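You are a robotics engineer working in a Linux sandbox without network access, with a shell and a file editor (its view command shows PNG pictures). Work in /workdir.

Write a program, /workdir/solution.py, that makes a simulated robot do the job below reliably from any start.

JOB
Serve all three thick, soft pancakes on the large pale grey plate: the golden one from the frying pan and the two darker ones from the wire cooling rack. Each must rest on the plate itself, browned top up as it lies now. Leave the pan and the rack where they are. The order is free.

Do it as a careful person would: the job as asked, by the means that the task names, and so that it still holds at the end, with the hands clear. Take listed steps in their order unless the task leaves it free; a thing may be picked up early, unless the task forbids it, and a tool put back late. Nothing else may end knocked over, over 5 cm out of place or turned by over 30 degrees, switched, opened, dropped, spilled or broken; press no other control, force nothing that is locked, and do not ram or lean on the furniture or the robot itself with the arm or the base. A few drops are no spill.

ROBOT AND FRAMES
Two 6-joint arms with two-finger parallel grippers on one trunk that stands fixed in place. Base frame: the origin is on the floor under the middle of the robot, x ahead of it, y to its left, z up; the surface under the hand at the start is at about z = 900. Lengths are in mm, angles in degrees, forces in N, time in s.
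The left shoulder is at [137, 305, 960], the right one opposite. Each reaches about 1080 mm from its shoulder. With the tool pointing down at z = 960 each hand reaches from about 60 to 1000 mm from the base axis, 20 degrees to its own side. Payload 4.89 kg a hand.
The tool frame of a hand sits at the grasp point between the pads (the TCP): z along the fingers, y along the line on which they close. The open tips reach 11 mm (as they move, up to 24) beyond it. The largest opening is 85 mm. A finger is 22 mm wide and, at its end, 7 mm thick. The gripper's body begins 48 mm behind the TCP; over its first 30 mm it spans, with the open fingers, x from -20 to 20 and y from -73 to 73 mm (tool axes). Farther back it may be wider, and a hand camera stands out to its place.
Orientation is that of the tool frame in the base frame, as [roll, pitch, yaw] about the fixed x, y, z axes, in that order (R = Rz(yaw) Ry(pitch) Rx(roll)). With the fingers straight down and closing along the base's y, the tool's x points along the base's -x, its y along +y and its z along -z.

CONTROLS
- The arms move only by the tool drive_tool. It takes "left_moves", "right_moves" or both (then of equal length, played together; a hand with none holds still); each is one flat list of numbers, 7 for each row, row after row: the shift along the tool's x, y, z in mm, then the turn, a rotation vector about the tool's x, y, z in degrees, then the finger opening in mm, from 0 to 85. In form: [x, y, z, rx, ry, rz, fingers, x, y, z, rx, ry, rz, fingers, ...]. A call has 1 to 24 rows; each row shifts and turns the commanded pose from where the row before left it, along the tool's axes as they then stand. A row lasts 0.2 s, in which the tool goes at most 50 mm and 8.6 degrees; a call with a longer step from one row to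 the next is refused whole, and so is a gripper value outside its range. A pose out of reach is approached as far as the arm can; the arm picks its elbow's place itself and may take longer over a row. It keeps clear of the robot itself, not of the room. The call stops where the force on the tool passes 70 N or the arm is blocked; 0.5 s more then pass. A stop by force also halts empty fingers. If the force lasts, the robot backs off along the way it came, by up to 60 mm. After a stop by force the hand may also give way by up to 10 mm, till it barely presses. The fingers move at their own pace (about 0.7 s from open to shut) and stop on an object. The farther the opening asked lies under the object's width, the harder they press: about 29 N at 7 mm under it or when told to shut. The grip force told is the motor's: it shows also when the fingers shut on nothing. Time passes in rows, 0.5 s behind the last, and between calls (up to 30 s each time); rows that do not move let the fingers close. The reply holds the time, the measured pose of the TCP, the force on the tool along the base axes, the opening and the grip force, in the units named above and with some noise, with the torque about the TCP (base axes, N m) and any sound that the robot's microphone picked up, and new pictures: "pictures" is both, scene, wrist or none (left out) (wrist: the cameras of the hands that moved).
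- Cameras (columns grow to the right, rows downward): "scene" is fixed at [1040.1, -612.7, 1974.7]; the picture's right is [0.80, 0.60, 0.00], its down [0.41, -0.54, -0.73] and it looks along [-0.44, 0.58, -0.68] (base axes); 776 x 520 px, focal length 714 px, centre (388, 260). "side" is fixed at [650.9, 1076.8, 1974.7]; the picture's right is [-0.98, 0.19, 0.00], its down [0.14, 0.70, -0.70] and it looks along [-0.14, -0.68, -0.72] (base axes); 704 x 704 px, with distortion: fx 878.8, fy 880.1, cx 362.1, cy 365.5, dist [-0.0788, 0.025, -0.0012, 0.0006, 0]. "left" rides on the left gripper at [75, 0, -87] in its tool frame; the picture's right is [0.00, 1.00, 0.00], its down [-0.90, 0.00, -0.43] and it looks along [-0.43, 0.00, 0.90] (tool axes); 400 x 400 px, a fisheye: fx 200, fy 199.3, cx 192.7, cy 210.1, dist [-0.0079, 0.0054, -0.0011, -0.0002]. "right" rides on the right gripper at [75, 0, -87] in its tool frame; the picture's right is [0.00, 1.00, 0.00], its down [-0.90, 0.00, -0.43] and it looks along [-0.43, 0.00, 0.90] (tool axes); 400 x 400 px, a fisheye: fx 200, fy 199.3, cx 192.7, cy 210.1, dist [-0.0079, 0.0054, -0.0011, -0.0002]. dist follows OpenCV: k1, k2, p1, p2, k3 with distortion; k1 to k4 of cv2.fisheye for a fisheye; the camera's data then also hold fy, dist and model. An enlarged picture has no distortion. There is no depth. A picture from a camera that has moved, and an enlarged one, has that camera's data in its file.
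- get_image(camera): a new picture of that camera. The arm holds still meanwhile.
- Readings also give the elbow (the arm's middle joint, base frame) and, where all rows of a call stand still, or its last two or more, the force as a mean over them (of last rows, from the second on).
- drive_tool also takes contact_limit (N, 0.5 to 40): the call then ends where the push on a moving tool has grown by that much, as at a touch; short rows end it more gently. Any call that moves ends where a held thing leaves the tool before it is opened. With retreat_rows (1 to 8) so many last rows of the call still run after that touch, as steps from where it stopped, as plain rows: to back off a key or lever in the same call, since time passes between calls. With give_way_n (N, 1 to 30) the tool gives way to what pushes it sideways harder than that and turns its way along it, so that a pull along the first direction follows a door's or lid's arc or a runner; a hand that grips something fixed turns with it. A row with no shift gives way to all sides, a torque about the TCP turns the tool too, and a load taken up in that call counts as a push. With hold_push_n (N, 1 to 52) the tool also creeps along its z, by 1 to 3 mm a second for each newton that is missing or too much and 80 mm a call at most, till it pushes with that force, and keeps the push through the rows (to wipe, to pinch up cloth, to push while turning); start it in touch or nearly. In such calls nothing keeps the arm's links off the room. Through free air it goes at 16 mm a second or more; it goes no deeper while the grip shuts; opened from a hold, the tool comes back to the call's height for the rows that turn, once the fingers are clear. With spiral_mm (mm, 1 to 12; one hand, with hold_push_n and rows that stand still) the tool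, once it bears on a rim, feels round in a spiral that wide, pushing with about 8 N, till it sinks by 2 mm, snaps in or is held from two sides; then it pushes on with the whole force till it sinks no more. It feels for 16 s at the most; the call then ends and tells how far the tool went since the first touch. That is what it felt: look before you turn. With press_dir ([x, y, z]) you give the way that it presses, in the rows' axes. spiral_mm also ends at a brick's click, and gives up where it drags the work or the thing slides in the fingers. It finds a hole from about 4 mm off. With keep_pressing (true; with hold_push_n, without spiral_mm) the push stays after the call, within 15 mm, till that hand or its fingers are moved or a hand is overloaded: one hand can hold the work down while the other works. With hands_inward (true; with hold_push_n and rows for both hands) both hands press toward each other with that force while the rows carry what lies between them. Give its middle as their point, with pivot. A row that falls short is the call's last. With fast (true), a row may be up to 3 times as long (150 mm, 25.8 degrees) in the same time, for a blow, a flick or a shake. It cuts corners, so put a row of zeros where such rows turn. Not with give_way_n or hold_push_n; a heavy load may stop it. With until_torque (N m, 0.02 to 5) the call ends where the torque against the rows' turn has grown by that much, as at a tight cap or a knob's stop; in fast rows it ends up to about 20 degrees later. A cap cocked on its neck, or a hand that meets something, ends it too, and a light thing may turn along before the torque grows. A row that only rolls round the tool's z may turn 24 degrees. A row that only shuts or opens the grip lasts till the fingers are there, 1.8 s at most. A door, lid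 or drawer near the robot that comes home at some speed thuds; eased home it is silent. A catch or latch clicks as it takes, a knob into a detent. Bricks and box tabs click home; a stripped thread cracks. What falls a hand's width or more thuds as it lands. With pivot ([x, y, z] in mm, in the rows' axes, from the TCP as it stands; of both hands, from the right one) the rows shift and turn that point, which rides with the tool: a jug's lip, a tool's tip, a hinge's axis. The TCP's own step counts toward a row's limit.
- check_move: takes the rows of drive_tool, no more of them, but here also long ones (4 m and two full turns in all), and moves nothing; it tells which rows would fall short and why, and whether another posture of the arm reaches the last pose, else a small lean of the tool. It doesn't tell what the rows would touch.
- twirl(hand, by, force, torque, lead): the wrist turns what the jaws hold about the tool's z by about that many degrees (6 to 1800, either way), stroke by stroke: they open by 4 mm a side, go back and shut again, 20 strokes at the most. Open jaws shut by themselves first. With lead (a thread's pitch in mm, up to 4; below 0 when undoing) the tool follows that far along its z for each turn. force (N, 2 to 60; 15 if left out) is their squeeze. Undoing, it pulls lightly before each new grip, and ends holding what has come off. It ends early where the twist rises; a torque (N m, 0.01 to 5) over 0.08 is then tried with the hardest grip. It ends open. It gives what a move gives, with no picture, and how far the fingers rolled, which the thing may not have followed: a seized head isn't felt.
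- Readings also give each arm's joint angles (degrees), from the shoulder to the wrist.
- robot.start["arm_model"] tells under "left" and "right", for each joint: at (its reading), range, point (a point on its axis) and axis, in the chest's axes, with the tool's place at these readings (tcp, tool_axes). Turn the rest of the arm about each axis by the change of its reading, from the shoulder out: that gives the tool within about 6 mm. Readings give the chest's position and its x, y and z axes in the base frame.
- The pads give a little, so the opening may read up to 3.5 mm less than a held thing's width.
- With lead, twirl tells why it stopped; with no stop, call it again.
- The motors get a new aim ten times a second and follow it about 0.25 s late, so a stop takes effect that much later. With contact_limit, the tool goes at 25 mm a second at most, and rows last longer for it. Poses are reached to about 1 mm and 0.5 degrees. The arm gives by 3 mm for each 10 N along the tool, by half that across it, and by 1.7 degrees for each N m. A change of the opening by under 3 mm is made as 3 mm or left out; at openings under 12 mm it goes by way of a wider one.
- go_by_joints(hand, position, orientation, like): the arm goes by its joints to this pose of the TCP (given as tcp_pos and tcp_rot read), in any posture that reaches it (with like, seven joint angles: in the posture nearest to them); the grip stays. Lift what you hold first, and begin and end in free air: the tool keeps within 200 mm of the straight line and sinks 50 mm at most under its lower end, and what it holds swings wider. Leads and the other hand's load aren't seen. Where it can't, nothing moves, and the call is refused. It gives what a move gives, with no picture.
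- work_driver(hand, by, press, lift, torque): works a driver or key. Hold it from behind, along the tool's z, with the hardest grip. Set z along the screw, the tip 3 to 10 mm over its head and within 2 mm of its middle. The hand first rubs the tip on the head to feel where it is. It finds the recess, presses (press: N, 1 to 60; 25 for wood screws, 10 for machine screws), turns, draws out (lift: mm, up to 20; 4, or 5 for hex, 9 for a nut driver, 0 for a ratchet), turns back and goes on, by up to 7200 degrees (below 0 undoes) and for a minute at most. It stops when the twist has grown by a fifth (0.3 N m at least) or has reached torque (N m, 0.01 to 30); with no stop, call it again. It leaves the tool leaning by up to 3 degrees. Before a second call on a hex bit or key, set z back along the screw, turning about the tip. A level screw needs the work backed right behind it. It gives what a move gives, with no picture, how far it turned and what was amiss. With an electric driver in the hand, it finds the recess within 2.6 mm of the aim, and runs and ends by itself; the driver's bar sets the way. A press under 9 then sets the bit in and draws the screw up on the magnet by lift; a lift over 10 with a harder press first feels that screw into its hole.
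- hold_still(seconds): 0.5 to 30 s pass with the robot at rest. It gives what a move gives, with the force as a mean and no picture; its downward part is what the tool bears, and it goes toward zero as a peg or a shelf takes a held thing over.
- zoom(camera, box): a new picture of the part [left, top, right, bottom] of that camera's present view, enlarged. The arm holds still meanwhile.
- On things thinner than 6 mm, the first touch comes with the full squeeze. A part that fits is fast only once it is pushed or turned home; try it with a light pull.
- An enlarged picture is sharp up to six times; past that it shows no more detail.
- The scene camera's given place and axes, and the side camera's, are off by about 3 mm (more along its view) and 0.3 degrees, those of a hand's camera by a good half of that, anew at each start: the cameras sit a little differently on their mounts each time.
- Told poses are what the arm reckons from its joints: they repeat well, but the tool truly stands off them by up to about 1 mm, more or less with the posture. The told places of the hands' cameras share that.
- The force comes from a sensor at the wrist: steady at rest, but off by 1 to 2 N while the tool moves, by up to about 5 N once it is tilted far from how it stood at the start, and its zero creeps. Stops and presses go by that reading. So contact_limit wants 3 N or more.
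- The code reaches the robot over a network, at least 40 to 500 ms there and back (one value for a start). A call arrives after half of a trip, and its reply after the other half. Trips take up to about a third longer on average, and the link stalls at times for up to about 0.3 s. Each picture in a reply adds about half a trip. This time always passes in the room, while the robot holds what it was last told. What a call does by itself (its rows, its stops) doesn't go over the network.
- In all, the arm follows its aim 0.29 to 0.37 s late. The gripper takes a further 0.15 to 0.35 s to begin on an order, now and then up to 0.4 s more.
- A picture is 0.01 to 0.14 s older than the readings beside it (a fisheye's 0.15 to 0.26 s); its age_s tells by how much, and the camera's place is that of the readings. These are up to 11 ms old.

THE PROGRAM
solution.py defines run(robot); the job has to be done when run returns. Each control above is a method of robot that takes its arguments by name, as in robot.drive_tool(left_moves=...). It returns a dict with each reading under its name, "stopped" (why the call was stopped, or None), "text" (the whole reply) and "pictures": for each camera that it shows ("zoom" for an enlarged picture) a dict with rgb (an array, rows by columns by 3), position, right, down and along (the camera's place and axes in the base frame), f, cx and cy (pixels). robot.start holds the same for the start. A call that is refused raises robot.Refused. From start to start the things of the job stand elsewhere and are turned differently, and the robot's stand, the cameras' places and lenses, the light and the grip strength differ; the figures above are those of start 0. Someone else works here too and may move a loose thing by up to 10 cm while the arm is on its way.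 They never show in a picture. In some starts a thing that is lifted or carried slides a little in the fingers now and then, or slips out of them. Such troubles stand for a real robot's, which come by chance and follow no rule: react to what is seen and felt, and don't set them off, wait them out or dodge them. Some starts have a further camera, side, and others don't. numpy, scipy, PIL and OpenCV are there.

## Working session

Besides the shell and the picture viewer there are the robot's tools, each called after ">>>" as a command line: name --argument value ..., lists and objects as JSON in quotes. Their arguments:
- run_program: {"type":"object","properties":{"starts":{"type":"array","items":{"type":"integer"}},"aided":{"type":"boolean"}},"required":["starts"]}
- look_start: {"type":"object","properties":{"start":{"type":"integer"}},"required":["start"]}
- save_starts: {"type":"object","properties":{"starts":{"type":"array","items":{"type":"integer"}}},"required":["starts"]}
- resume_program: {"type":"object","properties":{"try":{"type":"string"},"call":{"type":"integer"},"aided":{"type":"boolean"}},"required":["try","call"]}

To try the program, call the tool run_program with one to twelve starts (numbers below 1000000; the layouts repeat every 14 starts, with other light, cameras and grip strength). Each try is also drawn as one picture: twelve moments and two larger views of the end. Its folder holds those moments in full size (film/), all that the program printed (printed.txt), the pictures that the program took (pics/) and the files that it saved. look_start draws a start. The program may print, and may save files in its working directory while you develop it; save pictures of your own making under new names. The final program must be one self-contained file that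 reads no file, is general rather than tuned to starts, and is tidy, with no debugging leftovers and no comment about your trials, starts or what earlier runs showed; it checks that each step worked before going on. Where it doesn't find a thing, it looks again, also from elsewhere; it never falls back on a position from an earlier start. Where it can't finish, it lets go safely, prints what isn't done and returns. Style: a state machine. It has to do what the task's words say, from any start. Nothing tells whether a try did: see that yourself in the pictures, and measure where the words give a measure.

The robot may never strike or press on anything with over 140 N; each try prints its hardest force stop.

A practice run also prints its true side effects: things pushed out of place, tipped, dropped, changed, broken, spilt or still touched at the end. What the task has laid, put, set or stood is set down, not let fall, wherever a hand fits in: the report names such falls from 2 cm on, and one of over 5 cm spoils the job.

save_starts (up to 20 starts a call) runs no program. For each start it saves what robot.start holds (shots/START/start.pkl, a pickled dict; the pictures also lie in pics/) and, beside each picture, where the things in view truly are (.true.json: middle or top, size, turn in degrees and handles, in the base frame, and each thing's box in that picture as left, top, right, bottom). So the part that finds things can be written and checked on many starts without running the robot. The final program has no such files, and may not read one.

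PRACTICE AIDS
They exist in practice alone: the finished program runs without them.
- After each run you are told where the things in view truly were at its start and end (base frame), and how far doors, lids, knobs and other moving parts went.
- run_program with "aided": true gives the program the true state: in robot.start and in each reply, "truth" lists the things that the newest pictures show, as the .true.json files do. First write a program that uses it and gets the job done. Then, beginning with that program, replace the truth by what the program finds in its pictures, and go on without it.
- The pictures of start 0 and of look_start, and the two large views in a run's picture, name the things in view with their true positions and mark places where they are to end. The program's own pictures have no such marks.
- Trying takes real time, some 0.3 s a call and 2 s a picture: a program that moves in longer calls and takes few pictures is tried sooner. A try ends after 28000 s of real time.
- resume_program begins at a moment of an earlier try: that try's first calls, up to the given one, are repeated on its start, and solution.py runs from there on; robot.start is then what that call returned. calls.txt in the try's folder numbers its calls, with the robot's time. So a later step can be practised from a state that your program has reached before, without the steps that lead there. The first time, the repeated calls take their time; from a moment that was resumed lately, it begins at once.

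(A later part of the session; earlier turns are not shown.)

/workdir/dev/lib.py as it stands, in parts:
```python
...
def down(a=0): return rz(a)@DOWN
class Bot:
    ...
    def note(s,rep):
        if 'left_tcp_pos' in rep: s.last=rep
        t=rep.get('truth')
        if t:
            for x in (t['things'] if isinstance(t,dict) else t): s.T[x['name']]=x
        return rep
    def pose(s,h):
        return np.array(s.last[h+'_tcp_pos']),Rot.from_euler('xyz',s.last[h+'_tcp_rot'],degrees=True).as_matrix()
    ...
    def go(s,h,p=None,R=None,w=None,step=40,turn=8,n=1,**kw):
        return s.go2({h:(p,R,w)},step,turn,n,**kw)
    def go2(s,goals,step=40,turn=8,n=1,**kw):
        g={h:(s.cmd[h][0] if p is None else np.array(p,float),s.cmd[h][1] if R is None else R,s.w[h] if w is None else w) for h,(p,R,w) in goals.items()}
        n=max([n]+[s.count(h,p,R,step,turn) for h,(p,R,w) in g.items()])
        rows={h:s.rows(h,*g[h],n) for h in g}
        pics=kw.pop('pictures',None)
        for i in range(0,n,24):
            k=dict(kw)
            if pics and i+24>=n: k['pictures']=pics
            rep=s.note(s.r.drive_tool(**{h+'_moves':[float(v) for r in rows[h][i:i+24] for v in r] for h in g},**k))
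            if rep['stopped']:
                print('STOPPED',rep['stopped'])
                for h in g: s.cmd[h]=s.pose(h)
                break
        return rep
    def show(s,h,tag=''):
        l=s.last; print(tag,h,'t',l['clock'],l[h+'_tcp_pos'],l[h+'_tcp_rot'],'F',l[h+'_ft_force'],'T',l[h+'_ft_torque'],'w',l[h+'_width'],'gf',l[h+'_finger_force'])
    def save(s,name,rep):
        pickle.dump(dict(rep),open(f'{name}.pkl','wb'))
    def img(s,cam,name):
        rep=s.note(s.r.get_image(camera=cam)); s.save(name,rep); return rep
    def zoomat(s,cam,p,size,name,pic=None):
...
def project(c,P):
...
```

```bash
cd /workdir; ls runs/002_start0 runs/002_start0/*/; cat runs/002_start0/calls.txt | cut -c1-200; sed -n 2,60p runs/002_start0/printed.txt | cut -c1-600
cat > dev/mont.py <<'E'
import sys,pickle,numpy as np,cv2
from PIL import Image
out=sys.argv[1]; cols=int(sys.argv[2]); S=int(sys.argv[3]); ims=[]
for f in sys.argv[4:]:
    if f.endswith('.pkl'): L=[p['rgb'] for p in pickle.load(open(f,'rb'))['pictures'].values()]
    else: L=[np.array(Image.open(f).convert('RGB'))]
    for a in L:
        k=S/max(a.shape[:2]); a=cv2.resize(a,None,fx=k,fy=k,interpolation=cv2.INTER_AREA if k<1 else cv2.INTER_CUBIC)
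        b=np.zeros((S,S,3),np.uint8); b[:a.shape[0],:a.shape[1]]=a[:S,:S]
        cv2.putText(b,f.split('/')[-1],(4,14),0,.5,(0,255,0),1); ims.append(b)
while len(ims)%cols: ims.append(ims[0]*0)
Image.fromarray(np.vstack([np.hstack(ims[i:i+cols]) for i in range(0,len(ims),cols)])).save(out)
E
R=runs/002_start0; python dev/mont.py dev/m.png 4 450 $(for k in L S G; do for p in scene side ztop zobl; do find $R -name $p$k.pkl; done; done)
```

```text
runs/002_start0:
calls.txt
film
film.png
oblG.pkl
oblL.pkl
oblS.pkl
pics
printed.txt
sceneG.pkl
sceneL.pkl
sceneS.pkl
sideG.pkl
sideL.pkl
sideS.pkl
solution.py
spat.pkl
topG.pkl
topL.pkl
topS.pkl
zoblG.pkl
zoblL.pkl
zoblS.pkl
ztopG.pkl
ztopL.pkl
ztopS.pkl

runs/002_start0/film/:
00_0s.png
01_6s.png
02_6s.png
03_11s.png
04_11s.png
05_18s.png
06_18s.png
07_24s.png
08_24s.png
09_26s.png
10_26s.png
11_27s.png

runs/002_start0/pics/:
000_left.json
000_left.png
000_right.json
000_right.png
000_scene.json
000_scene.png
000_side.json
000_side.png
001_zoom.json
001_zoom.png
002_zoom.json
002_zoom.png
003_zoom.json
003_zoom.png
004_zoom.json
004_zoom.png
005_zoom.json
005_zoom.png
006_zoom.json
006_zoom.png
007_right.json
007_right.png
008_zoom.json
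008_zoom.png
009_right.json
009_right.png
011_zoom.json
011_zoom.png
013_right.json
013_right.png
014_zoom.json
014_zoom.png
015_right.json
015_right.png
017_zoom.json
017_zoom.png
019_left.json
019_left.png
021_zoom.json
021_zoom.png
022_left.json
022_left.png
023_zoom.json
023_zoom.png
027_left.json
027_left.png
027_scene.json
027_scene.png
1 0.1 s zoom
2 0.5 s zoom
3 0.8 s zoom
4 1.1 s zoom
5 1.4 s zoom
6 1.7 s zoom
7 3.8 s drive_tool
8 4.1 s zoom
9 6.0 s drive_tool
10 6.2 s zoom
11 7.8 s drive_tool
12 9.4 s drive_tool
13 9.7 s zoom
14 11.5 s drive_tool
15 11.8 s zoom
16 13.3 s drive_tool
17 17.6 s drive_tool
18 17.9 s zoom
19 19.4 s drive_tool
20 19.8 s zoom
21 22.0 s drive_tool
22 23.9 s drive_tool
23 26.3 s drive_tool
clock: 3.8
left_tcp_pos: [426.5, 504.5, 1195.3]
left_tcp_rot: [180.0, 0.1, 180.0]
left_ft_force: [-0.2, -0.6, -0.1]
left_ft_torque: [0.09, -0.04, 0.01]
left_width: 85.3
left_finger_force: 0.1
left_joint angles: [-33.8, -18.3, 0.0, 97.5, 79.2, 90.0, -33.9]
left_elbow: [-47.0, 340.1, 1362.8]
right_tcp_pos: [506.3, -9.3, 1060.7]
right_tcp_rot: [-180.0, -0.1, -180.0]
right_ft_force: [0.8, 0.1, 1.0]
right_ft_torque: [-0.01, 0.11, 0.01]
right_width: 85.3
right_finger_force: 0.1
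right_joint angles: [29.8, 14.5, 0.0, 85.6, 99.9, 90.0, 29.9]
right_elbow: [148.9, -360.9, 1372.0]
right joints allow a turn about the tool's z of: [140.0, -200.0]
chest position: [-0.0, 0.0, 960.0]
chest axes: [[1.0, 0.0, 0.0], [0.0, 1.0, 0.0], [0.0, 0.0, 1.0]]
2.45 times; it has an f, cx and cy of its own {'position': array([ 431.1,   -9.5, 1148.6]), 'right': array([-4.e-04,  1.e+00, -1.e-03]), 'down': array([9.025e-01, 8.000e-04, 4.308e-01]), 'along': array([ 4.308e-01, -7.000e-04, -9.025e-01]), 'f': 490.6, 'cx': 198.8, 'cy': 472.0, 'age_s': 0.171}
clock: 9.4
left_tcp_pos: [426.6, 504.4, 1195.3]
left_tcp_rot: [180.0, 0.1, 180.0]
left_ft_force: [0.2, 0.0, -0.2]
left_ft_torque: [-0.01, 0.02, 0.01]
left_width: 85.3
left_finger_force: 0.0
left_joint angles: [-33.9, -18.3, 0.0, 97.5, 79.2, 90.0, -33.9]
left_elbow: [-47.0, 340.1, 1362.8]
right_tcp_pos: [505.0, -131.1, 1059.0]
right_tcp_rot: [179.9, -0.1, -180.0]
right_ft_force: [0.6, -0.4, 0.0]
right_ft_torque: [0.05, 0.1, -0.01]
right_width: 85.3
right_finger_force: 0.0
right_joint angles: [18.3, 4.1, 0.0, 98.1, 102.1, 89.8, 18.3]
right_elbow: [86.9, -404.0, 1384.0]
right joints allow a turn about the tool's z of: [150.0, -190.0]
chest position: [-0.0, 0.0, 960.0]
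chest axes: [[1.0, 0.0, 0.0], [0.0, 1.0, 0.0], [0.0, 0.0, 1.0]]
2.46 times; it has an f, cx and cy of its own {'position': array([ 429.9, -130.9, 1146.7]), 'right': array([-4.e-04,  1.e+00, -5.e-04]), 'down': array([9.025e-01, 5.000e-04, 4.308e-01]), 'along': array([ 4.308e-01, -3.000e-04, -9.025e-01]), 'f': 491.0, 'cx': 200.6, 'cy': 472.1, 'age_s': 0.181}
clock: 17.6
left_tcp_pos: [873.9, 409.8, 1089.9]
left_tcp_rot: [180.0, 0.1, 180.0]
left_ft_force: [0.2, 0.0, -0.5]
left_ft_torque: [0.0, 0.02, 0.0]
left_width: 85.3
left_finger_force: 0.1
left_joint angles: [-8.8, 49.3, 0.0, 26.8, 76.1, 90.0, -8.8]
left_elbow: [379.1, 461.9, 1237.1]
right_tcp_pos: [429.4, -131.5, 1079.1]
right_tcp_rot: [-180.0, 0.0, -180.0]
right_ft_force: [0.2, 0.0, -0.2]
right_ft_torque: [-0.01, 0.06, -0.01]
right_width: 85.3
right_finger_force: 0.0
right_joint angles: [21.4, -5.1, 0.0, 104.2, 99.1, 90.0, 21.4]
right_elbow: [22.0, -427.1, 1383.0]
```

View /workdir/dev/m.png

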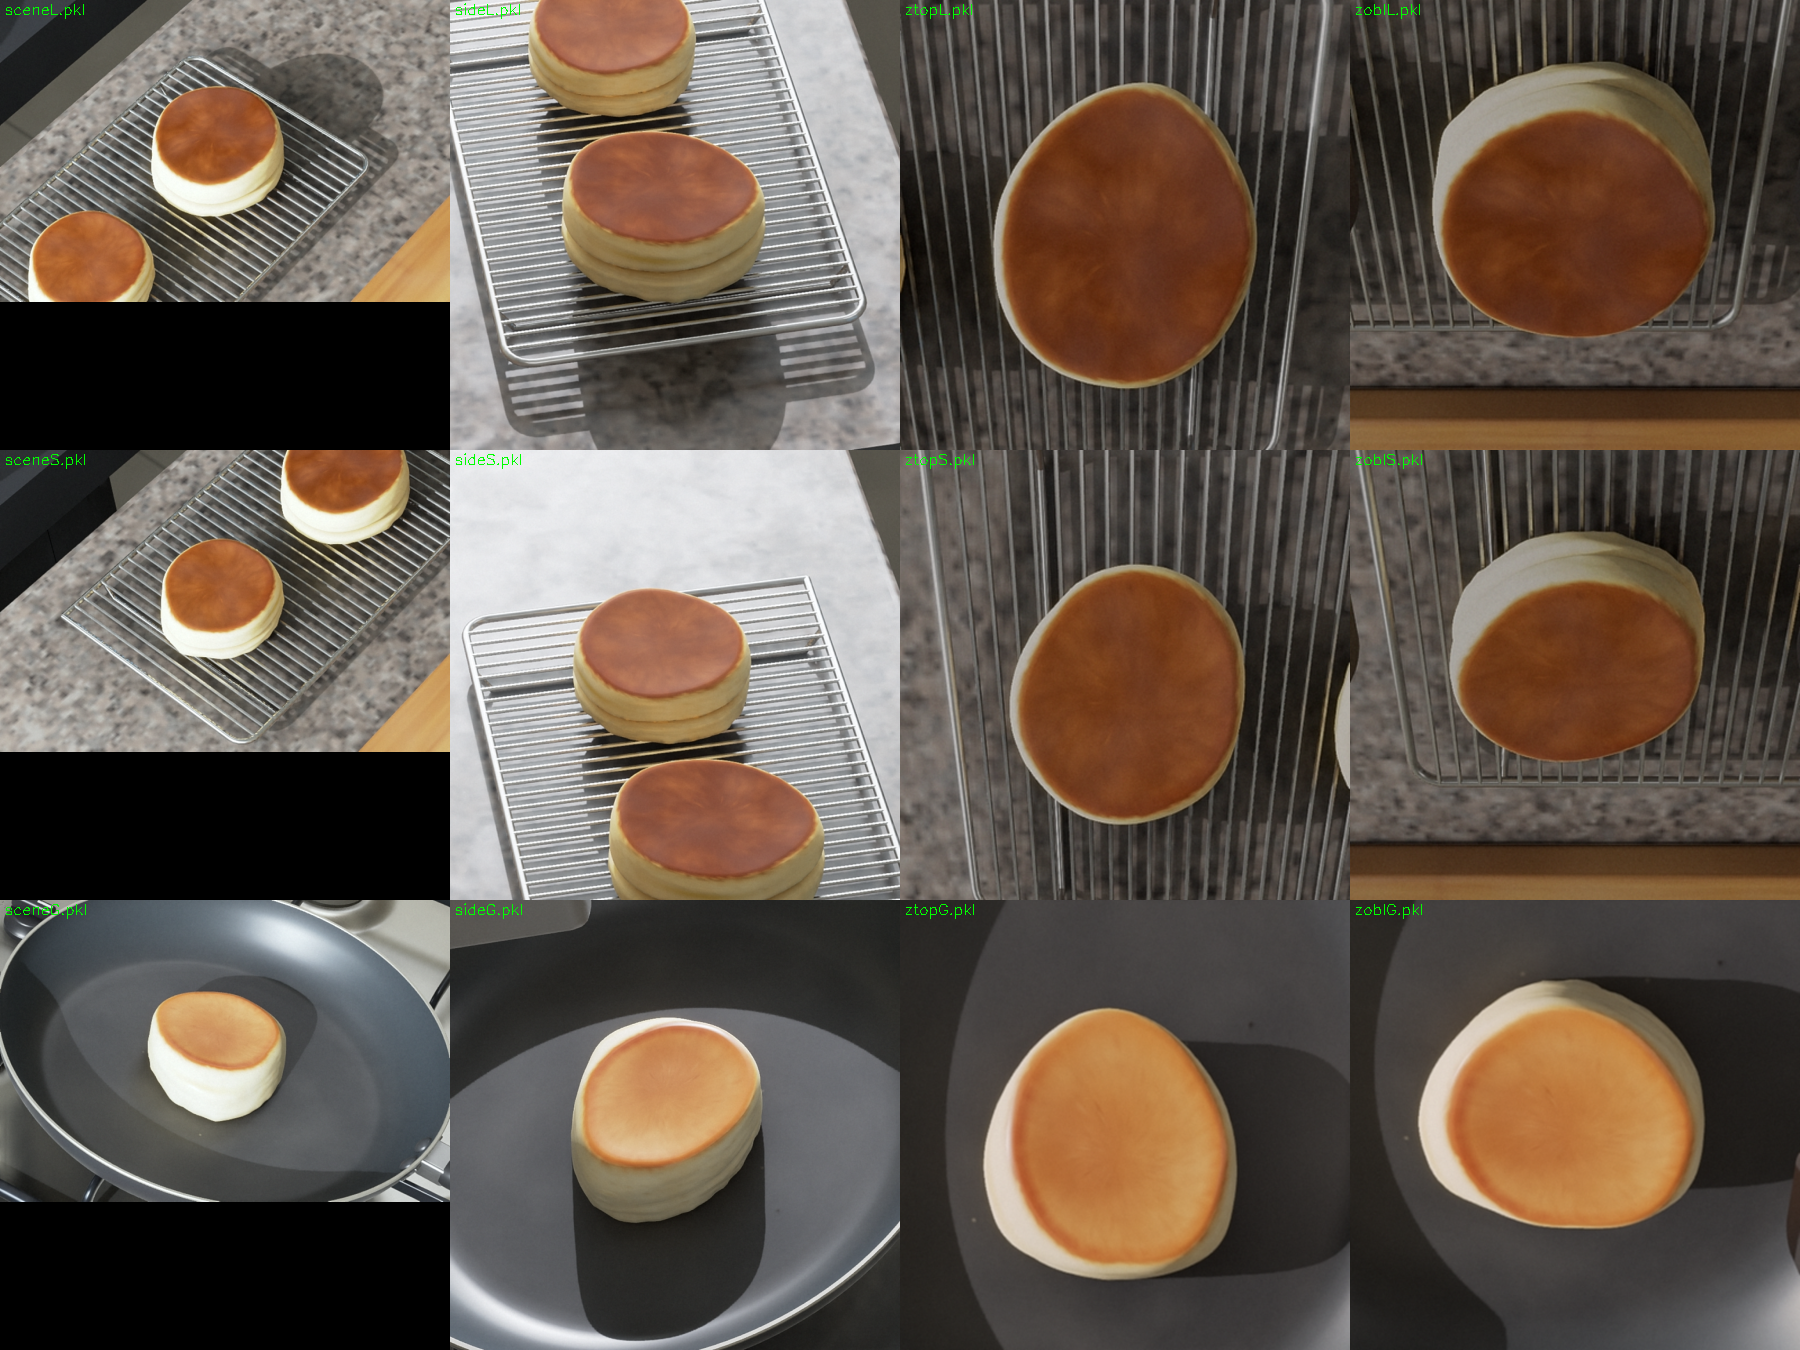

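```bash
cd /workdir; cat > dev/m1.py <<'E'
import sys; sys.path.insert(0,'dev')
from lib import *
from PIL import Image
ims=[]
for k,c in(('L',[431,-9,935]),('S',[430,-131,930]),('G',[799,409,958])):
    p=pickle.load(open(f'runs/002_start0/ztop{k}.pkl','rb'))['pictures']['zoom']
    print(p['rgb'].shape)
    g=np.arange(-60,60,.2); X,Y=np.meshgrid(g,g,indexing='ij')
    u=project(p,np.stack([X+c[0],Y+c[1],X*0+c[2]],-1)).astype(np.float32)-.5
    im=cv2.remap(p['rgb'],u[...,0],u[...,1],cv2.INTER_LINEAR)
    f=im.astype(float)
    m=((f[...,0]-f[...,2]>30)|(f[...,0]>130)).astype(np.uint8)
    m=cv2.morphologyEx(m,cv2.MORPH_OPEN,cv2.getStructuringElement(cv2.MORPH_ELLIPSE,(61,61)))
    n,l=cv2.connectedComponents(m); m=(l==l[300,300])
    P=np.stack([X[m],Y[m]],1)
    print(k,P.mean(0),[(a,round(float(np.ptp(P@[np.cos(np.radians(a)),np.sin(np.radians(a))])),1)) for a in range(0,180,15)])
    cv2.drawContours(im,cv2.findContours(m.astype(np.uint8),0,1)[0],-1,(0,255,0),1); cv2.circle(im,(300,300),212,(255,0,0),1)
    ims.append(im)
Image.fromarray(np.hstack(ims)).save('dev/m.png')
E
python dev/m1.py
```

```text
(400, 400, 3)
L [-3.81976204 -0.42127324] [(0, 93.2), (15, 91.9), (30, 90.2), (45, 89.0), (60, 89.1), (75, 89.8), (90, 90.8), (105, 92.3), (120, 92.9), (135, 93.8), (150, 94.5), (165, 94.1)]
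(400, 400, 3)
S [-3.35319227  1.3125304 ] [(0, 81.0), (15, 80.0), (30, 79.9), (45, 79.6), (60, 81.0), (75, 81.4), (90, 82.2), (105, 83.8), (120, 84.8), (135, 84.0), (150, 83.4), (165, 82.3)]
(400, 400, 3)
G [-1.38361007 -4.79608019] [(0, 85.6), (15, 87.1), (30, 89.3), (45, 90.7), (60, 92.1), (75, 92.0), (90, 90.8), (105, 91.0), (120, 90.7), (135, 88.8), (150, 86.9), (165, 85.8)]
```

View /workdir/dev/m.png

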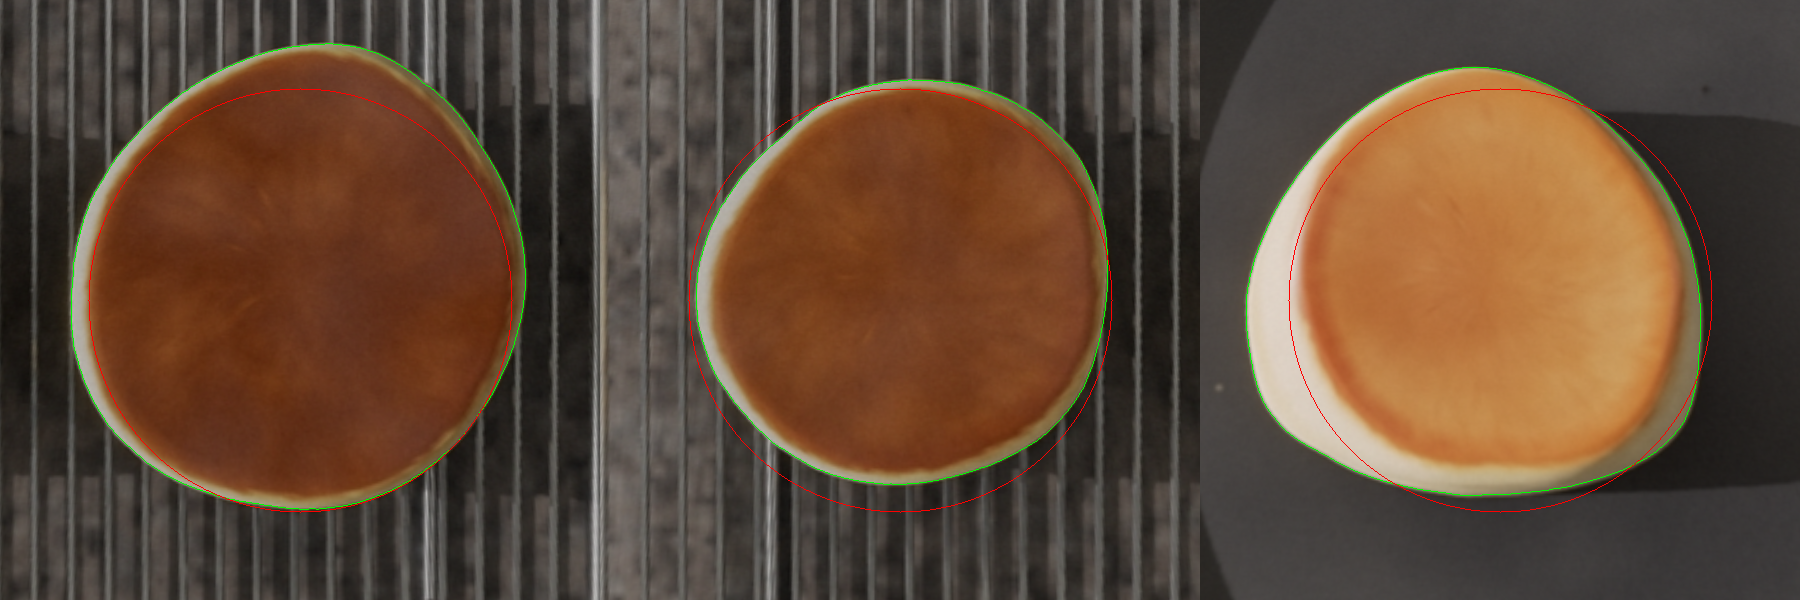

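View /workdir/runs/002_start0/film.png

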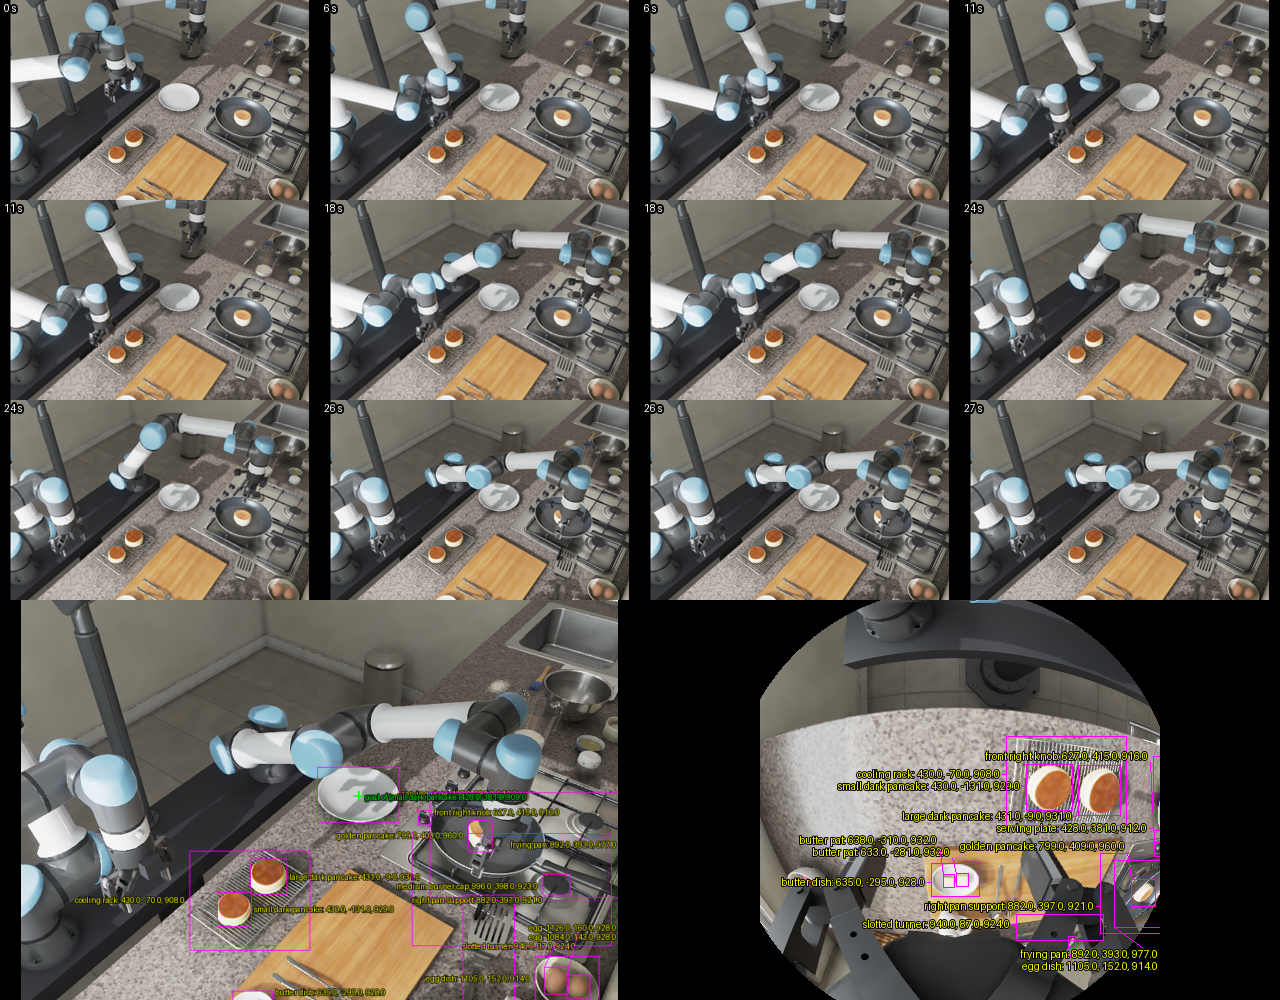

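```bash
cd /workdir; cat >> dev/lib.py <<'E'
def outline(p,c,half=65,res=.25):
    g=np.arange(-half,half,res); X,Y=np.meshgrid(g,g,indexing='ij')
    u=project(p,np.stack([X+c[0],Y+c[1],X*0+c[2]],-1)).astype(np.float32)-.5
    f=cv2.remap(p['rgb'],u[...,0],u[...,1],cv2.INTER_LINEAR).astype(float)
    m=((f[...,0]-f[...,2]>30)|(f[...,0]>130)).astype(np.uint8)
    m=cv2.morphologyEx(m,cv2.MORPH_OPEN,cv2.getStructuringElement(cv2.MORPH_ELLIPSE,(51,51)))
    n,l=cv2.connectedComponents(m); m=(l==l[len(g)//2,len(g)//2])
    return np.stack([X[m]+c[0],Y[m]+c[1]],1)
def handcam(b,h):
    c=dict(b.r.start['pictures'][h]); s=b.r.start
    p0,R0=np.array(s[h+'_tcp_pos']),Rot.from_euler('xyz',s[h+'_tcp_rot'],degrees=True).as_matrix()
    p,R=b.pose(h); M=R@R0.T
    c['position']=p+M@(c['position']-p0)
    for k in('right','down','along'): c[k]=M@c[k]
    return c
def still(b,h,tag,t=1.0):
    b.note(b.r.hold_still(seconds=t)); b.show(h,tag)
E
cat > dev/e2.py <<'E'
def run(robot):
    b=Bot(robot); b.cams=robot.start['pictures']
    h='right'; n='large dark pancake'; c=np.array(b.T[n]['centre']); c[2]=940
    ang=50; u=np.array([np.cos(np.radians(ang)),np.sin(np.radians(ang))]); v=np.array([-u[1],u[0]])
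    mids=[]
    for yaw,H in((ang+90,130),(ang-90,350),(ang-90,130)):
        R=down(yaw)
        if yaw<0 and H>200: b.go(h,None,down(ang))
        b.go(h,c+[0,0,H]-R[:,0]*75,R)
        rep=b.zoomat(h,c,140,f'z{yaw}_{H}',handcam(b,h))
        P=outline(rep['pictures']['zoom'],c)
        a=P@u; e=P@v
        print(yaw,H,'width',np.ptp(a),np.ptp(e),'centroid',P.mean(0))
        if H<200: mids.append(u*(a.min()+a.max())/2+v*e.mean())
    m=np.mean(mids,0); print(mids,m)
    b.go(h,[*m,975]); still(b,h,'above')
    for z in range(966,931,-3):
        b.go(h,[*m,z],n=2); still(b,h,f'z{z}')
        if b.last[h+'_ft_force'][2]>9: break
    b.zoomat('scene',c,200,'sceneDown'); b.img(h,'handDown'); print(b.T[n])
    for w in (82,79,76):
        b.go(h,w=w); still(b,h,f'w{w}')
    b.zoomat('scene',c,200,'sceneShut'); b.img(h,'handShut'); print(b.T[n])
    b.go(h,[*m,975],step=8); still(b,h,'up',2)
    b.zoomat('scene',c+[0,0,30],200,'sceneUp'); b.img(h,'handUp'); print(b.T[n])
    b.go(h,[*m,z],step=8); still(b,h,'down')
    for w in (73,70,67,64,61):
        b.go(h,w=w); still(b,h,f'w{w}')
        if b.last[h+'_finger_force']>6: break
    b.img(h,'handHard'); print(b.T[n])
    b.go(h,w=85); still(b,h,'open')
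    b.go(h,[*m,990],step=8); still(b,h,'up',2)
    b.zoomat('scene',c+[0,0,30],200,'sceneEnd'); b.img(h,'handEnd'); print(b.T[n])
E
cat dev/lib.py dev/e2.py > solution.py
```

```text
(no output)
```

>>> run_program --starts '[0]' --aided true

```text
start 0: the program ran to its end; ended at 99 s after 66 calls; force stops 0; side effects: none; picture: runs/003_start0/film.png
truly, at the start (base frame, mm): large dark pancake middle [431.0, -9.0, 931.0]; serving plate middle [428.0, 381.0, 912.0], turned 102.0 degrees; golden pancake middle [799.0, 409.0, 960.0]; small dark pancake middle [430.0, -131.0, 929.0]; cooling rack middle [430.0, -70.0, 908.0], turned 0.0 degrees; back right knob middle [627.0, 495.0, 916.0], turned to 0.0 degrees (shut 0.0, open 160.0); back left knob middle [627.0, 575.0, 916.0], turned to 0.0 degrees (shut 0.0, open 160.0); front right knob middle [627.0, 415.0, 916.0], turned to 0.0 degrees (shut 0.0, open 160.0); front left knob middle [627.0, 655.0, 916.0], turned to 0.0 degrees (shut 0.0, open 160.0); oven temperature dial middle [287.0, 365.0, 806.0], turned to 0.0 degrees (shut 0.0, open 260.0); bamboo board middle [712.0, -110.0, 909.0], turned -90.0 degrees
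truly, at the end (base frame, mm): large dark pancake middle [426.0, -4.0, 931.0]; serving plate middle [428.0, 381.0, 912.0], turned 102.0 degrees; golden pancake middle [799.0, 409.0, 960.0]; small dark pancake middle [430.0, -131.0, 929.0]; cooling rack middle [430.0, -70.0, 908.0], turned 0.0 degrees; bamboo board middle [712.0, -110.0, 909.0], turned -90.0 degrees; fork middle [700.0, -152.0, 929.0], turned -2.0 degrees; butter pat middle [633.0, -281.0, 932.0]; back right knob middle [627.0, 495.0, 916.0], turned to 0.0 degrees (shut 0.0, open 160.0); back left knob middle [627.0, 575.0, 916.0], turned to 0.0 degrees (shut 0.0, open 160.0); front right knob middle [627.0, 415.0, 916.0], turned to 0.0 degrees (shut 0.0, open 160.0); butter dish middle [635.0, -295.0, 928.0], turned -90.0 degrees; spoon middle [700.0, -195.0, 927.0], turned 1.0 degrees; butter pat middle [638.0, -310.0, 932.0]; front left knob middle [627.0, 655.0, 916.0], turned to 0.0 degrees (shut 0.0, open 160.0); oven temperature dial middle [287.0, 365.0, 806.0], turned to 0.0 degrees (shut 0.0, open 260.0)
truly, parts that move: back right knob turns from 0 (shut) to 160 (open) degrees: 0 at the start, 0 to 0 on the way, 0 at the end; back left knob turns from 0 (shut) to 160 (open) degrees: 0 at the start, 0 to 0 on the way, 0 at the end; front right knob turns from 0 (shut) to 160 (open) degrees: 0 at the start, 0 to 0 on the way, 0 at the end; front left knob turns from 0 (shut) to 160 (open) degrees: 0 at the start, 0 to 0 on the way, 0 at the end; oven temperature dial turns from 0 (shut) to 260 (open) degrees: 0 at the start, 0 to 0 on the way, 0 at the end; top kitchen unit drawer slides from 0 (shut) to 475 (open) mm: 0 at the start, 0 to 0 on the way, 0 at the end
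 right t 50.0 [430.3, -9.3, 935.9] [-179.9, -0.1, 140.0] F [1.2, 0.4, 0.5] T [-0.05, 0.19, 0.0] w 85.3 gf 0.6
z933 right t 53.0 [430.0, -9.4, 932.0] [-179.9, -0.1, 140.0] F [0.3, 0.3, 0.2] T [-0.05, 0.07, 0.01] w 85.3 gf 0.1
{'name': 'large dark pancake', 'centre': [431.0, -9.0, 931.0], 'corners': [[474.0, -7.0, 922.0], [432.0, 34.0, 925.0], [385.0, -5.0, 939.0], [436.0, -55.0, 922.0]], 'top_z': 951.0}
w82 right t 57.1 [430.0, -9.4, 932.1] [-179.9, -0.1, 140.0] F [0.1, 0.4, 0.3] T [-0.07, 0.04, 0.01] w 82.5 gf 0.6
w79 right t 60.2 [430.0, -9.4, 932.3] [-179.9, -0.1, 140.0] F [0.3, 0.2, 0.5] T [-0.03, 0.06, 0.0] w 78.8 gf 0.7
w76 right t 63.5 [430.2, -9.6, 933.0] [-179.9, -0.1, 140.0] F [0.3, 0.1, 1.0] T [-0.02, 0.05, 0.0] w 76.0 gf 1.1
{'name': 'large dark pancake', 'centre': [431.0, -9.0, 931.0], 'corners': [[474.0, -8.0, 922.0], [421.0, 34.0, 922.0], [385.0, -10.0, 936.0], [437.0, -55.0, 922.0]], 'top_z': 950.0}
up right t 69.0 [429.7, -9.6, 974.5] [-179.9, -0.1, 140.0] F [0.5, -0.4, -0.3] T [0.06, 0.08, -0.01] w 75.6 gf 0.1
{'name': 'large dark pancake', 'centre': [427.0, -5.0, 931.0], 'corners': [[470.0, -7.0, 922.0], [426.0, 38.0, 928.0], [381.0, 3.0, 939.0], [428.0, -51.0, 922.0]], 'top_z': 951.0}
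down right t 73.3 [430.2, -9.5, 933.6] [-179.9, -0.1, 140.0] F [1.2, -0.3, 2.4] T [0.07, 0.15, 0.01] w 76.0 gf 2.0
w73 right t 76.3 [430.2, -9.5, 933.6] [-179.9, -0.1, 140.0] F [1.2, -0.2, 3.4] T [0.03, 0.17, 0.0] w 72.8 gf 2.3
w70 right t 79.5 [430.3, -9.5, 933.9] [-179.9, -0.1, 140.1] F [1.1, -0.5, 4.3] T [0.07, 0.17, 0.0] w 70.8 gf 2.5
w67 right t 82.8 [430.5, -9.3, 934.4] [-180.0, -0.1, 140.1] F [1.0, -0.6, 6.7] T [0.04, 0.21, -0.01] w 67.2 gf 3.5
w64 right t 85.9 [429.9, -9.5, 935.1] [-180.0, -0.1, 140.1] F [1.1, -0.4, 7.1] T [0.0, 0.21, 0.0] w 64.4 gf 3.8
w61 right t 89.1 [430.2, -9.2, 935.6] [-180.0, -0.1, 140.1] F [0.4, -0.3, 8.5] T [-0.04, 0.17, -0.02] w 62.4 gf 5.1
{'name': 'large dark pancake', 'centre': [427.0, -5.0, 930.0], 'corners': [[469.0, -10.0, 921.0], [418.0, 39.0, 922.0], [380.0, -1.0, 927.0], [431.0, -49.0, 921.0]], 'top_z': 951.0}
open right t 93.5 [430.1, -9.3, 936.2] [-180.0, -0.1, 140.1] F [0.6, 0.2, 0.4] T [-0.03, 0.09, -0.01] w 85.3 gf 0.0
up right t 98.7 [430.1, -9.4, 989.0] [-180.0, -0.1, 140.1] F [0.4, -0.4, -0.3] T [0.07, 0.05, -0.02] w 85.3 gf 0.0
{'name': 'large dark pancake', 'centre': [426.0, -4.0, 931.0], 'corners': [[469.0, -6.0, 922.0], [424.0, 39.0, 928.0], [380.0, 3.0, 939.0], [428.0, -50.0, 922.0]], 'top_z': 950.0}
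```

```bash
cd /workdir; R=$(ls -d runs/*|tail -1); cat $R/printed.txt; python dev/mont.py dev/m.png 4 450 $R/scene{Down,Shut,Up,End}.pkl $R/hand{Down,Shut,Up,End,Hard}.pkl $R/z*.pkl
```

```text
140 130 width 86.7399246384474 91.79409365669915 centroid [432.51334481 -13.02703876]
-40 350 width 86.35690241688792 91.16455776827479 centroid [428.622681    -7.78376015]
-40 130 width 87.0921326516488 91.9239763507627 centroid [428.34366818  -7.50078844]
[array([432.95838696, -12.49665816]), array([428.7525004 ,  -7.01356118])] [430.85544368  -9.75510967]
above right t 17.4 [430.0, -9.4, 974.2] [-179.9, -0.1, 140.0] F [0.0, -0.1, 0.9] T [0.02, 0.01, 0.0] w 85.3 gf 0.0
z966 right t 20.4 [430.1, -9.5, 965.3] [-179.9, -0.1, 140.0] F [0.2, -0.6, 0.5] T [0.08, 0.05, 0.01] w 85.3 gf 0.1
z963 right t 23.3 [430.1, -9.6, 962.7] [-179.9, -0.1, 140.0] F [0.6, -0.2, 0.5] T [0.04, 0.07, 0.01] w 85.3 gf 0.1
z960 right t 26.3 [430.2, -9.4, 959.8] [-179.9, -0.1, 140.0] F [0.4, 0.0, 0.1] T [0.0, 0.05, 0.0] w 85.3 gf 0.1
z957 right t 29.3 [430.2, -9.4, 956.6] [-179.9, -0.1, 140.0] F [0.2, 0.2, -0.1] T [-0.02, 0.04, 0.01] w 85.3 gf 0.1
z954 right t 32.3 [430.2, -9.3, 953.5] [-179.9, -0.1, 140.0] F [0.3, -0.1, 0.2] T [0.01, 0.05, 0.01] w 85.3 gf 0.0
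z951 right t 35.2 [430.0, -9.4, 950.9] [-179.9, -0.1, 140.0] F [0.8, 0.2, 0.8] T [-0.02, 0.12, 0.01] w 85.3 gf 0.2
z948 right t 38.2 [430.2, -9.4, 947.8] [-179.9, -0.1, 140.0] F [0.4, -0.2, 0.7] T [0.04, 0.06, 0.02] w 85.3 gf 0.0
z945 right t 41.2 [430.3, -9.6, 944.8] [-179.9, -0.1, 140.0] F [0.5, 0.1, 0.5] T [-0.02, 0.06, -0.01] w 85.3 gf 0.1
z942 right t 44.1 [430.4, -9.5, 941.7] [-179.9, -0.1, 140.0] F [0.7, -0.1, 0.3] T [0.02, 0.09, -0.01] w 85.3 gf 0.2
z939 right t 47.0 [430.2, -9.5, 938.5] [-179.9, -0.1, 140.0] F [0.6, 0.2, 0.1] T [-0.02, 0.09, 0.0] w 85.3 gf 0.0
z936 right t 50.0 [430.3, -9.3, 935.9] [-179.9, -0.1, 140.0] F [1.2, 0.4, 0.5] T [-0.05, 0.19, 0.0] w 85.3 gf 0.6
z933 right t 53.0 [430.0, -9.4, 932.0] [-179.9, -0.1, 140.0] F [0.3, 0.3, 0.2] T [-0.05, 0.07, 0.01] w 85.3 gf 0.1
{'name': 'large dark pancake', 'centre': [431.0, -9.0, 931.0], 'corners': [[474.0, -7.0, 922.0], [432.0, 34.0, 925.0], [385.0, -5.0, 939.0], [436.0, -55.0, 922.0]], 'top_z': 951.0}
w82 right t 57.1 [430.0, -9.4, 932.1] [-179.9, -0.1, 140.0] F [0.1, 0.4, 0.3] T [-0.07, 0.04, 0.01] w 82.5 gf 0.6
w79 right t 60.2 [430.0, -9.4, 932.3] [-179.9, -0.1, 140.0] F [0.3, 0.2, 0.5] T [-0.03, 0.06, 0.0] w 78.8 gf 0.7
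w76 right t 63.5 [430.2, -9.6, 933.0] [-179.9, -0.1, 140.0] F [0.3, 0.1, 1.0] T [-0.02, 0.05, 0.0] w 76.0 gf 1.1
{'name': 'large dark pancake', 'centre': [431.0, -9.0, 931.0], 'corners': [[474.0, -8.0, 922.0], [421.0, 34.0, 922.0], [385.0, -10.0, 936.0], [437.0, -55.0, 922.0]], 'top_z': 950.0}
up right t 69.0 [429.7, -9.6, 974.5] [-179.9, -0.1, 140.0] F [0.5, -0.4, -0.3] T [0.06, 0.08, -0.01] w 75.6 gf 0.1
{'name': 'large dark pancake', 'centre': [427.0, -5.0, 931.0], 'corners': [[470.0, -7.0, 922.0], [426.0, 38.0, 928.0], [381.0, 3.0, 939.0], [428.0, -51.0, 922.0]], 'top_z': 951.0}
down right t 73.3 [430.2, -9.5, 933.6] [-179.9, -0.1, 140.0] F [1.2, -0.3, 2.4] T [0.07, 0.15, 0.01] w 76.0 gf 2.0
w73 right t 76.3 [430.2, -9.5, 933.6] [-179.9, -0.1, 140.0] F [1.2, -0.2, 3.4] T [0.03, 0.17, 0.0] w 72.8 gf 2.3
w70 right t 79.5 [430.3, -9.5, 933.9] [-179.9, -0.1, 140.1] F [1.1, -0.5, 4.3] T [0.07, 0.17, 0.0] w 70.8 gf 2.5
w67 right t 82.8 [430.5, -9.3, 934.4] [-180.0, -0.1, 140.1] F [1.0, -0.6, 6.7] T [0.04, 0.21, -0.01] w 67.2 gf 3.5
w64 right t 85.9 [429.9, -9.5, 935.1] [-180.0, -0.1, 140.1] F [1.1, -0.4, 7.1] T [0.0, 0.21, 0.0] w 64.4 gf 3.8
w61 right t 89.1 [430.2, -9.2, 935.6] [-180.0, -0.1, 140.1] F [0.4, -0.3, 8.5] T [-0.04, 0.17, -0.02] w 62.4 gf 5.1
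{'name': 'large dark pancake', 'centre': [427.0, -5.0, 930.0], 'corners': [[469.0, -10.0, 921.0], [418.0, 39.0, 922.0], [380.0, -1.0, 927.0], [431.0, -49.0, 921.0]], 'top_z': 951.0}
open right t 93.5 [430.1, -9.3, 936.2] [-180.0, -0.1, 140.1] F [0.6, 0.2, 0.4] T [-0.03, 0.09, -0.01] w 85.3 gf 0.0
up right t 98.7 [430.1, -9.4, 989.0] [-180.0, -0.1, 140.1] F [0.4, -0.4, -0.3] T [0.07, 0.05, -0.02] w 85.3 gf 0.0
{'name': 'large dark pancake', 'centre': [426.0, -4.0, 931.0], 'corners': [[469.0, -6.0, 922.0], [424.0, 39.0, 928.0], [380.0, 3.0, 939.0], [428.0, -50.0, 922.0]], 'top_z': 950.0}
```

View /workdir/dev/m.png

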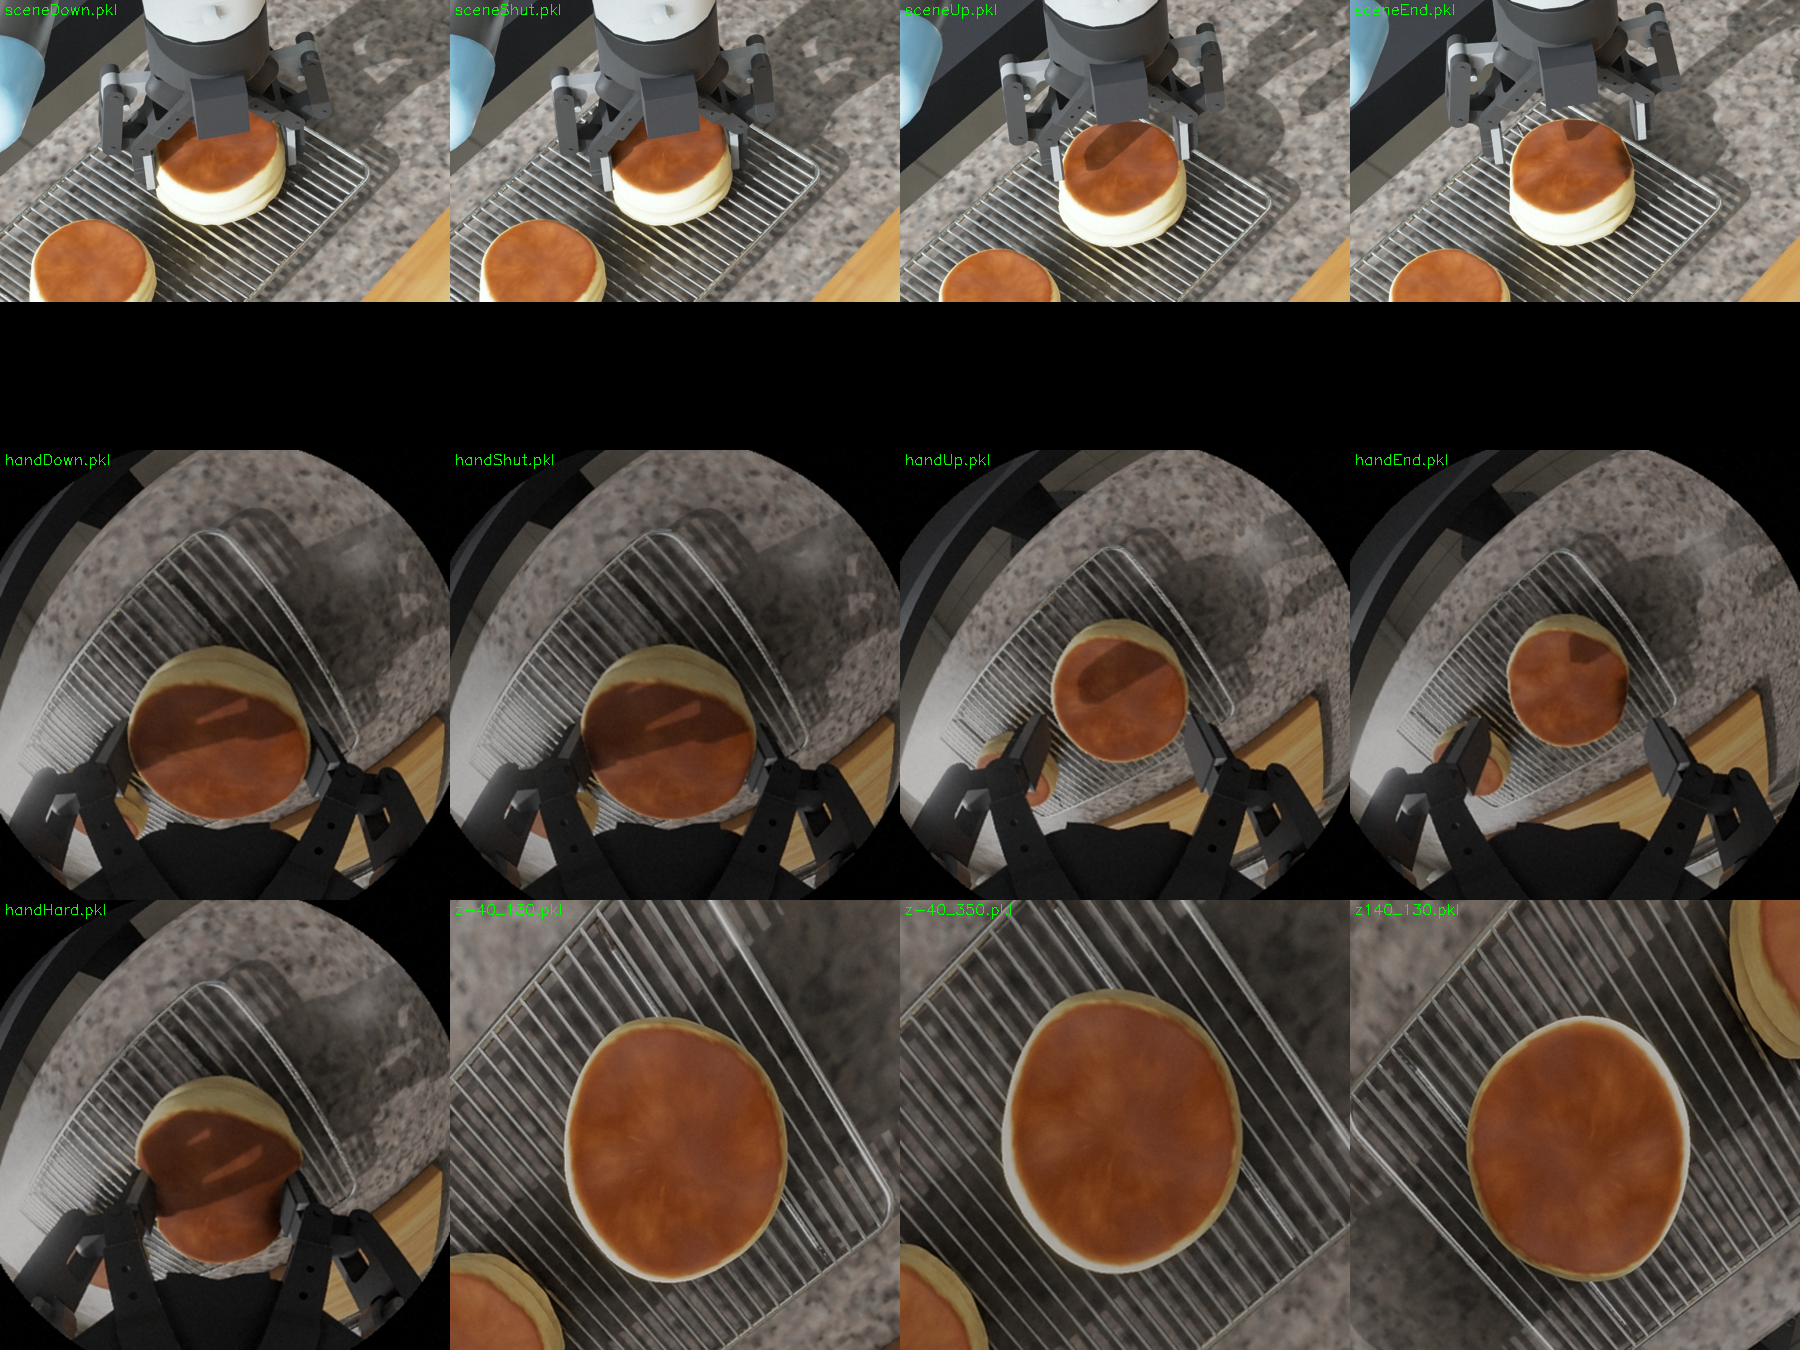

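```bash
cd /workdir; sed -n 28,40p runs/003_start0/calls.txt; cat >> dev/lib.py <<'E'
def ext(w): return np.sqrt(57.15**2-(w/2-5.2)**2)-32.3
def tr(b,n): t=b.T[n]; print('    truth',t['centre'],t['top_z'],t['corners'])
E
cat > dev/e3.py <<'E'
def run(robot):
    b=Bot(robot)
    h='right'; n='large dark pancake'
    b.cams=b.img('scene','s0')['pictures']
    hp=b.img(h,'h0')['pictures'][h]
    c=np.array(b.T[n]['centre']); c[2]=940
    m=b.pose(h)[0][:2]+[.6,-.3]
    for W in (70,64):
        for w in range(82,W-1,-3):
            b.go(h,[*m,919.5+ext(w)],w=w); b.show(h,f'w{w}')
        still(b,h,'shut',.5)
        b.go(h,[*m,919.5+ext(W)+15],step=5); b.show(h,'up'); tr(b,n)
        for i in range(3): still(b,h,'hold',2.5); tr(b,n)
        b.zoomat('scene',c+[0,0,10],160,f'sceneUp{W}'); b.img(h,f'handUp{W}'); tr(b,n)
        b.go(h,[*m,919.5+ext(W)],step=5); b.show(h,'down')
        b.go(h,w=85); b.show(h,'open')
        rep=b.go(h,[*m,1000],step=10,pictures='wrist'); tr(b,n)
        b.zoomat('scene',c,160,f'sceneEnd{W}'); b.zoomat(h,c,130,f'handEnd{W}',rep['pictures'][h]); tr(b,n)
        m=np.array(b.T[n]['centre'][:2])+[0,-.7]
        if W>64: b.go(h,[*m,965]); b.go(h,[*m,931],step=5); b.show(h,'again')
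E
cat dev/lib.py dev/e3.py > solution.py
```

```text
28 45.4 s drive_tool
29 47.0 s hold_still
30 48.3 s drive_tool
31 50.0 s hold_still
32 51.3 s drive_tool
33 53.0 s hold_still
34 53.2 s zoom
35 53.5 s get_image
36 55.3 s drive_tool
37 57.1 s hold_still
38 58.5 s drive_tool
39 60.2 s hold_still
40 61.8 s drive_tool
```

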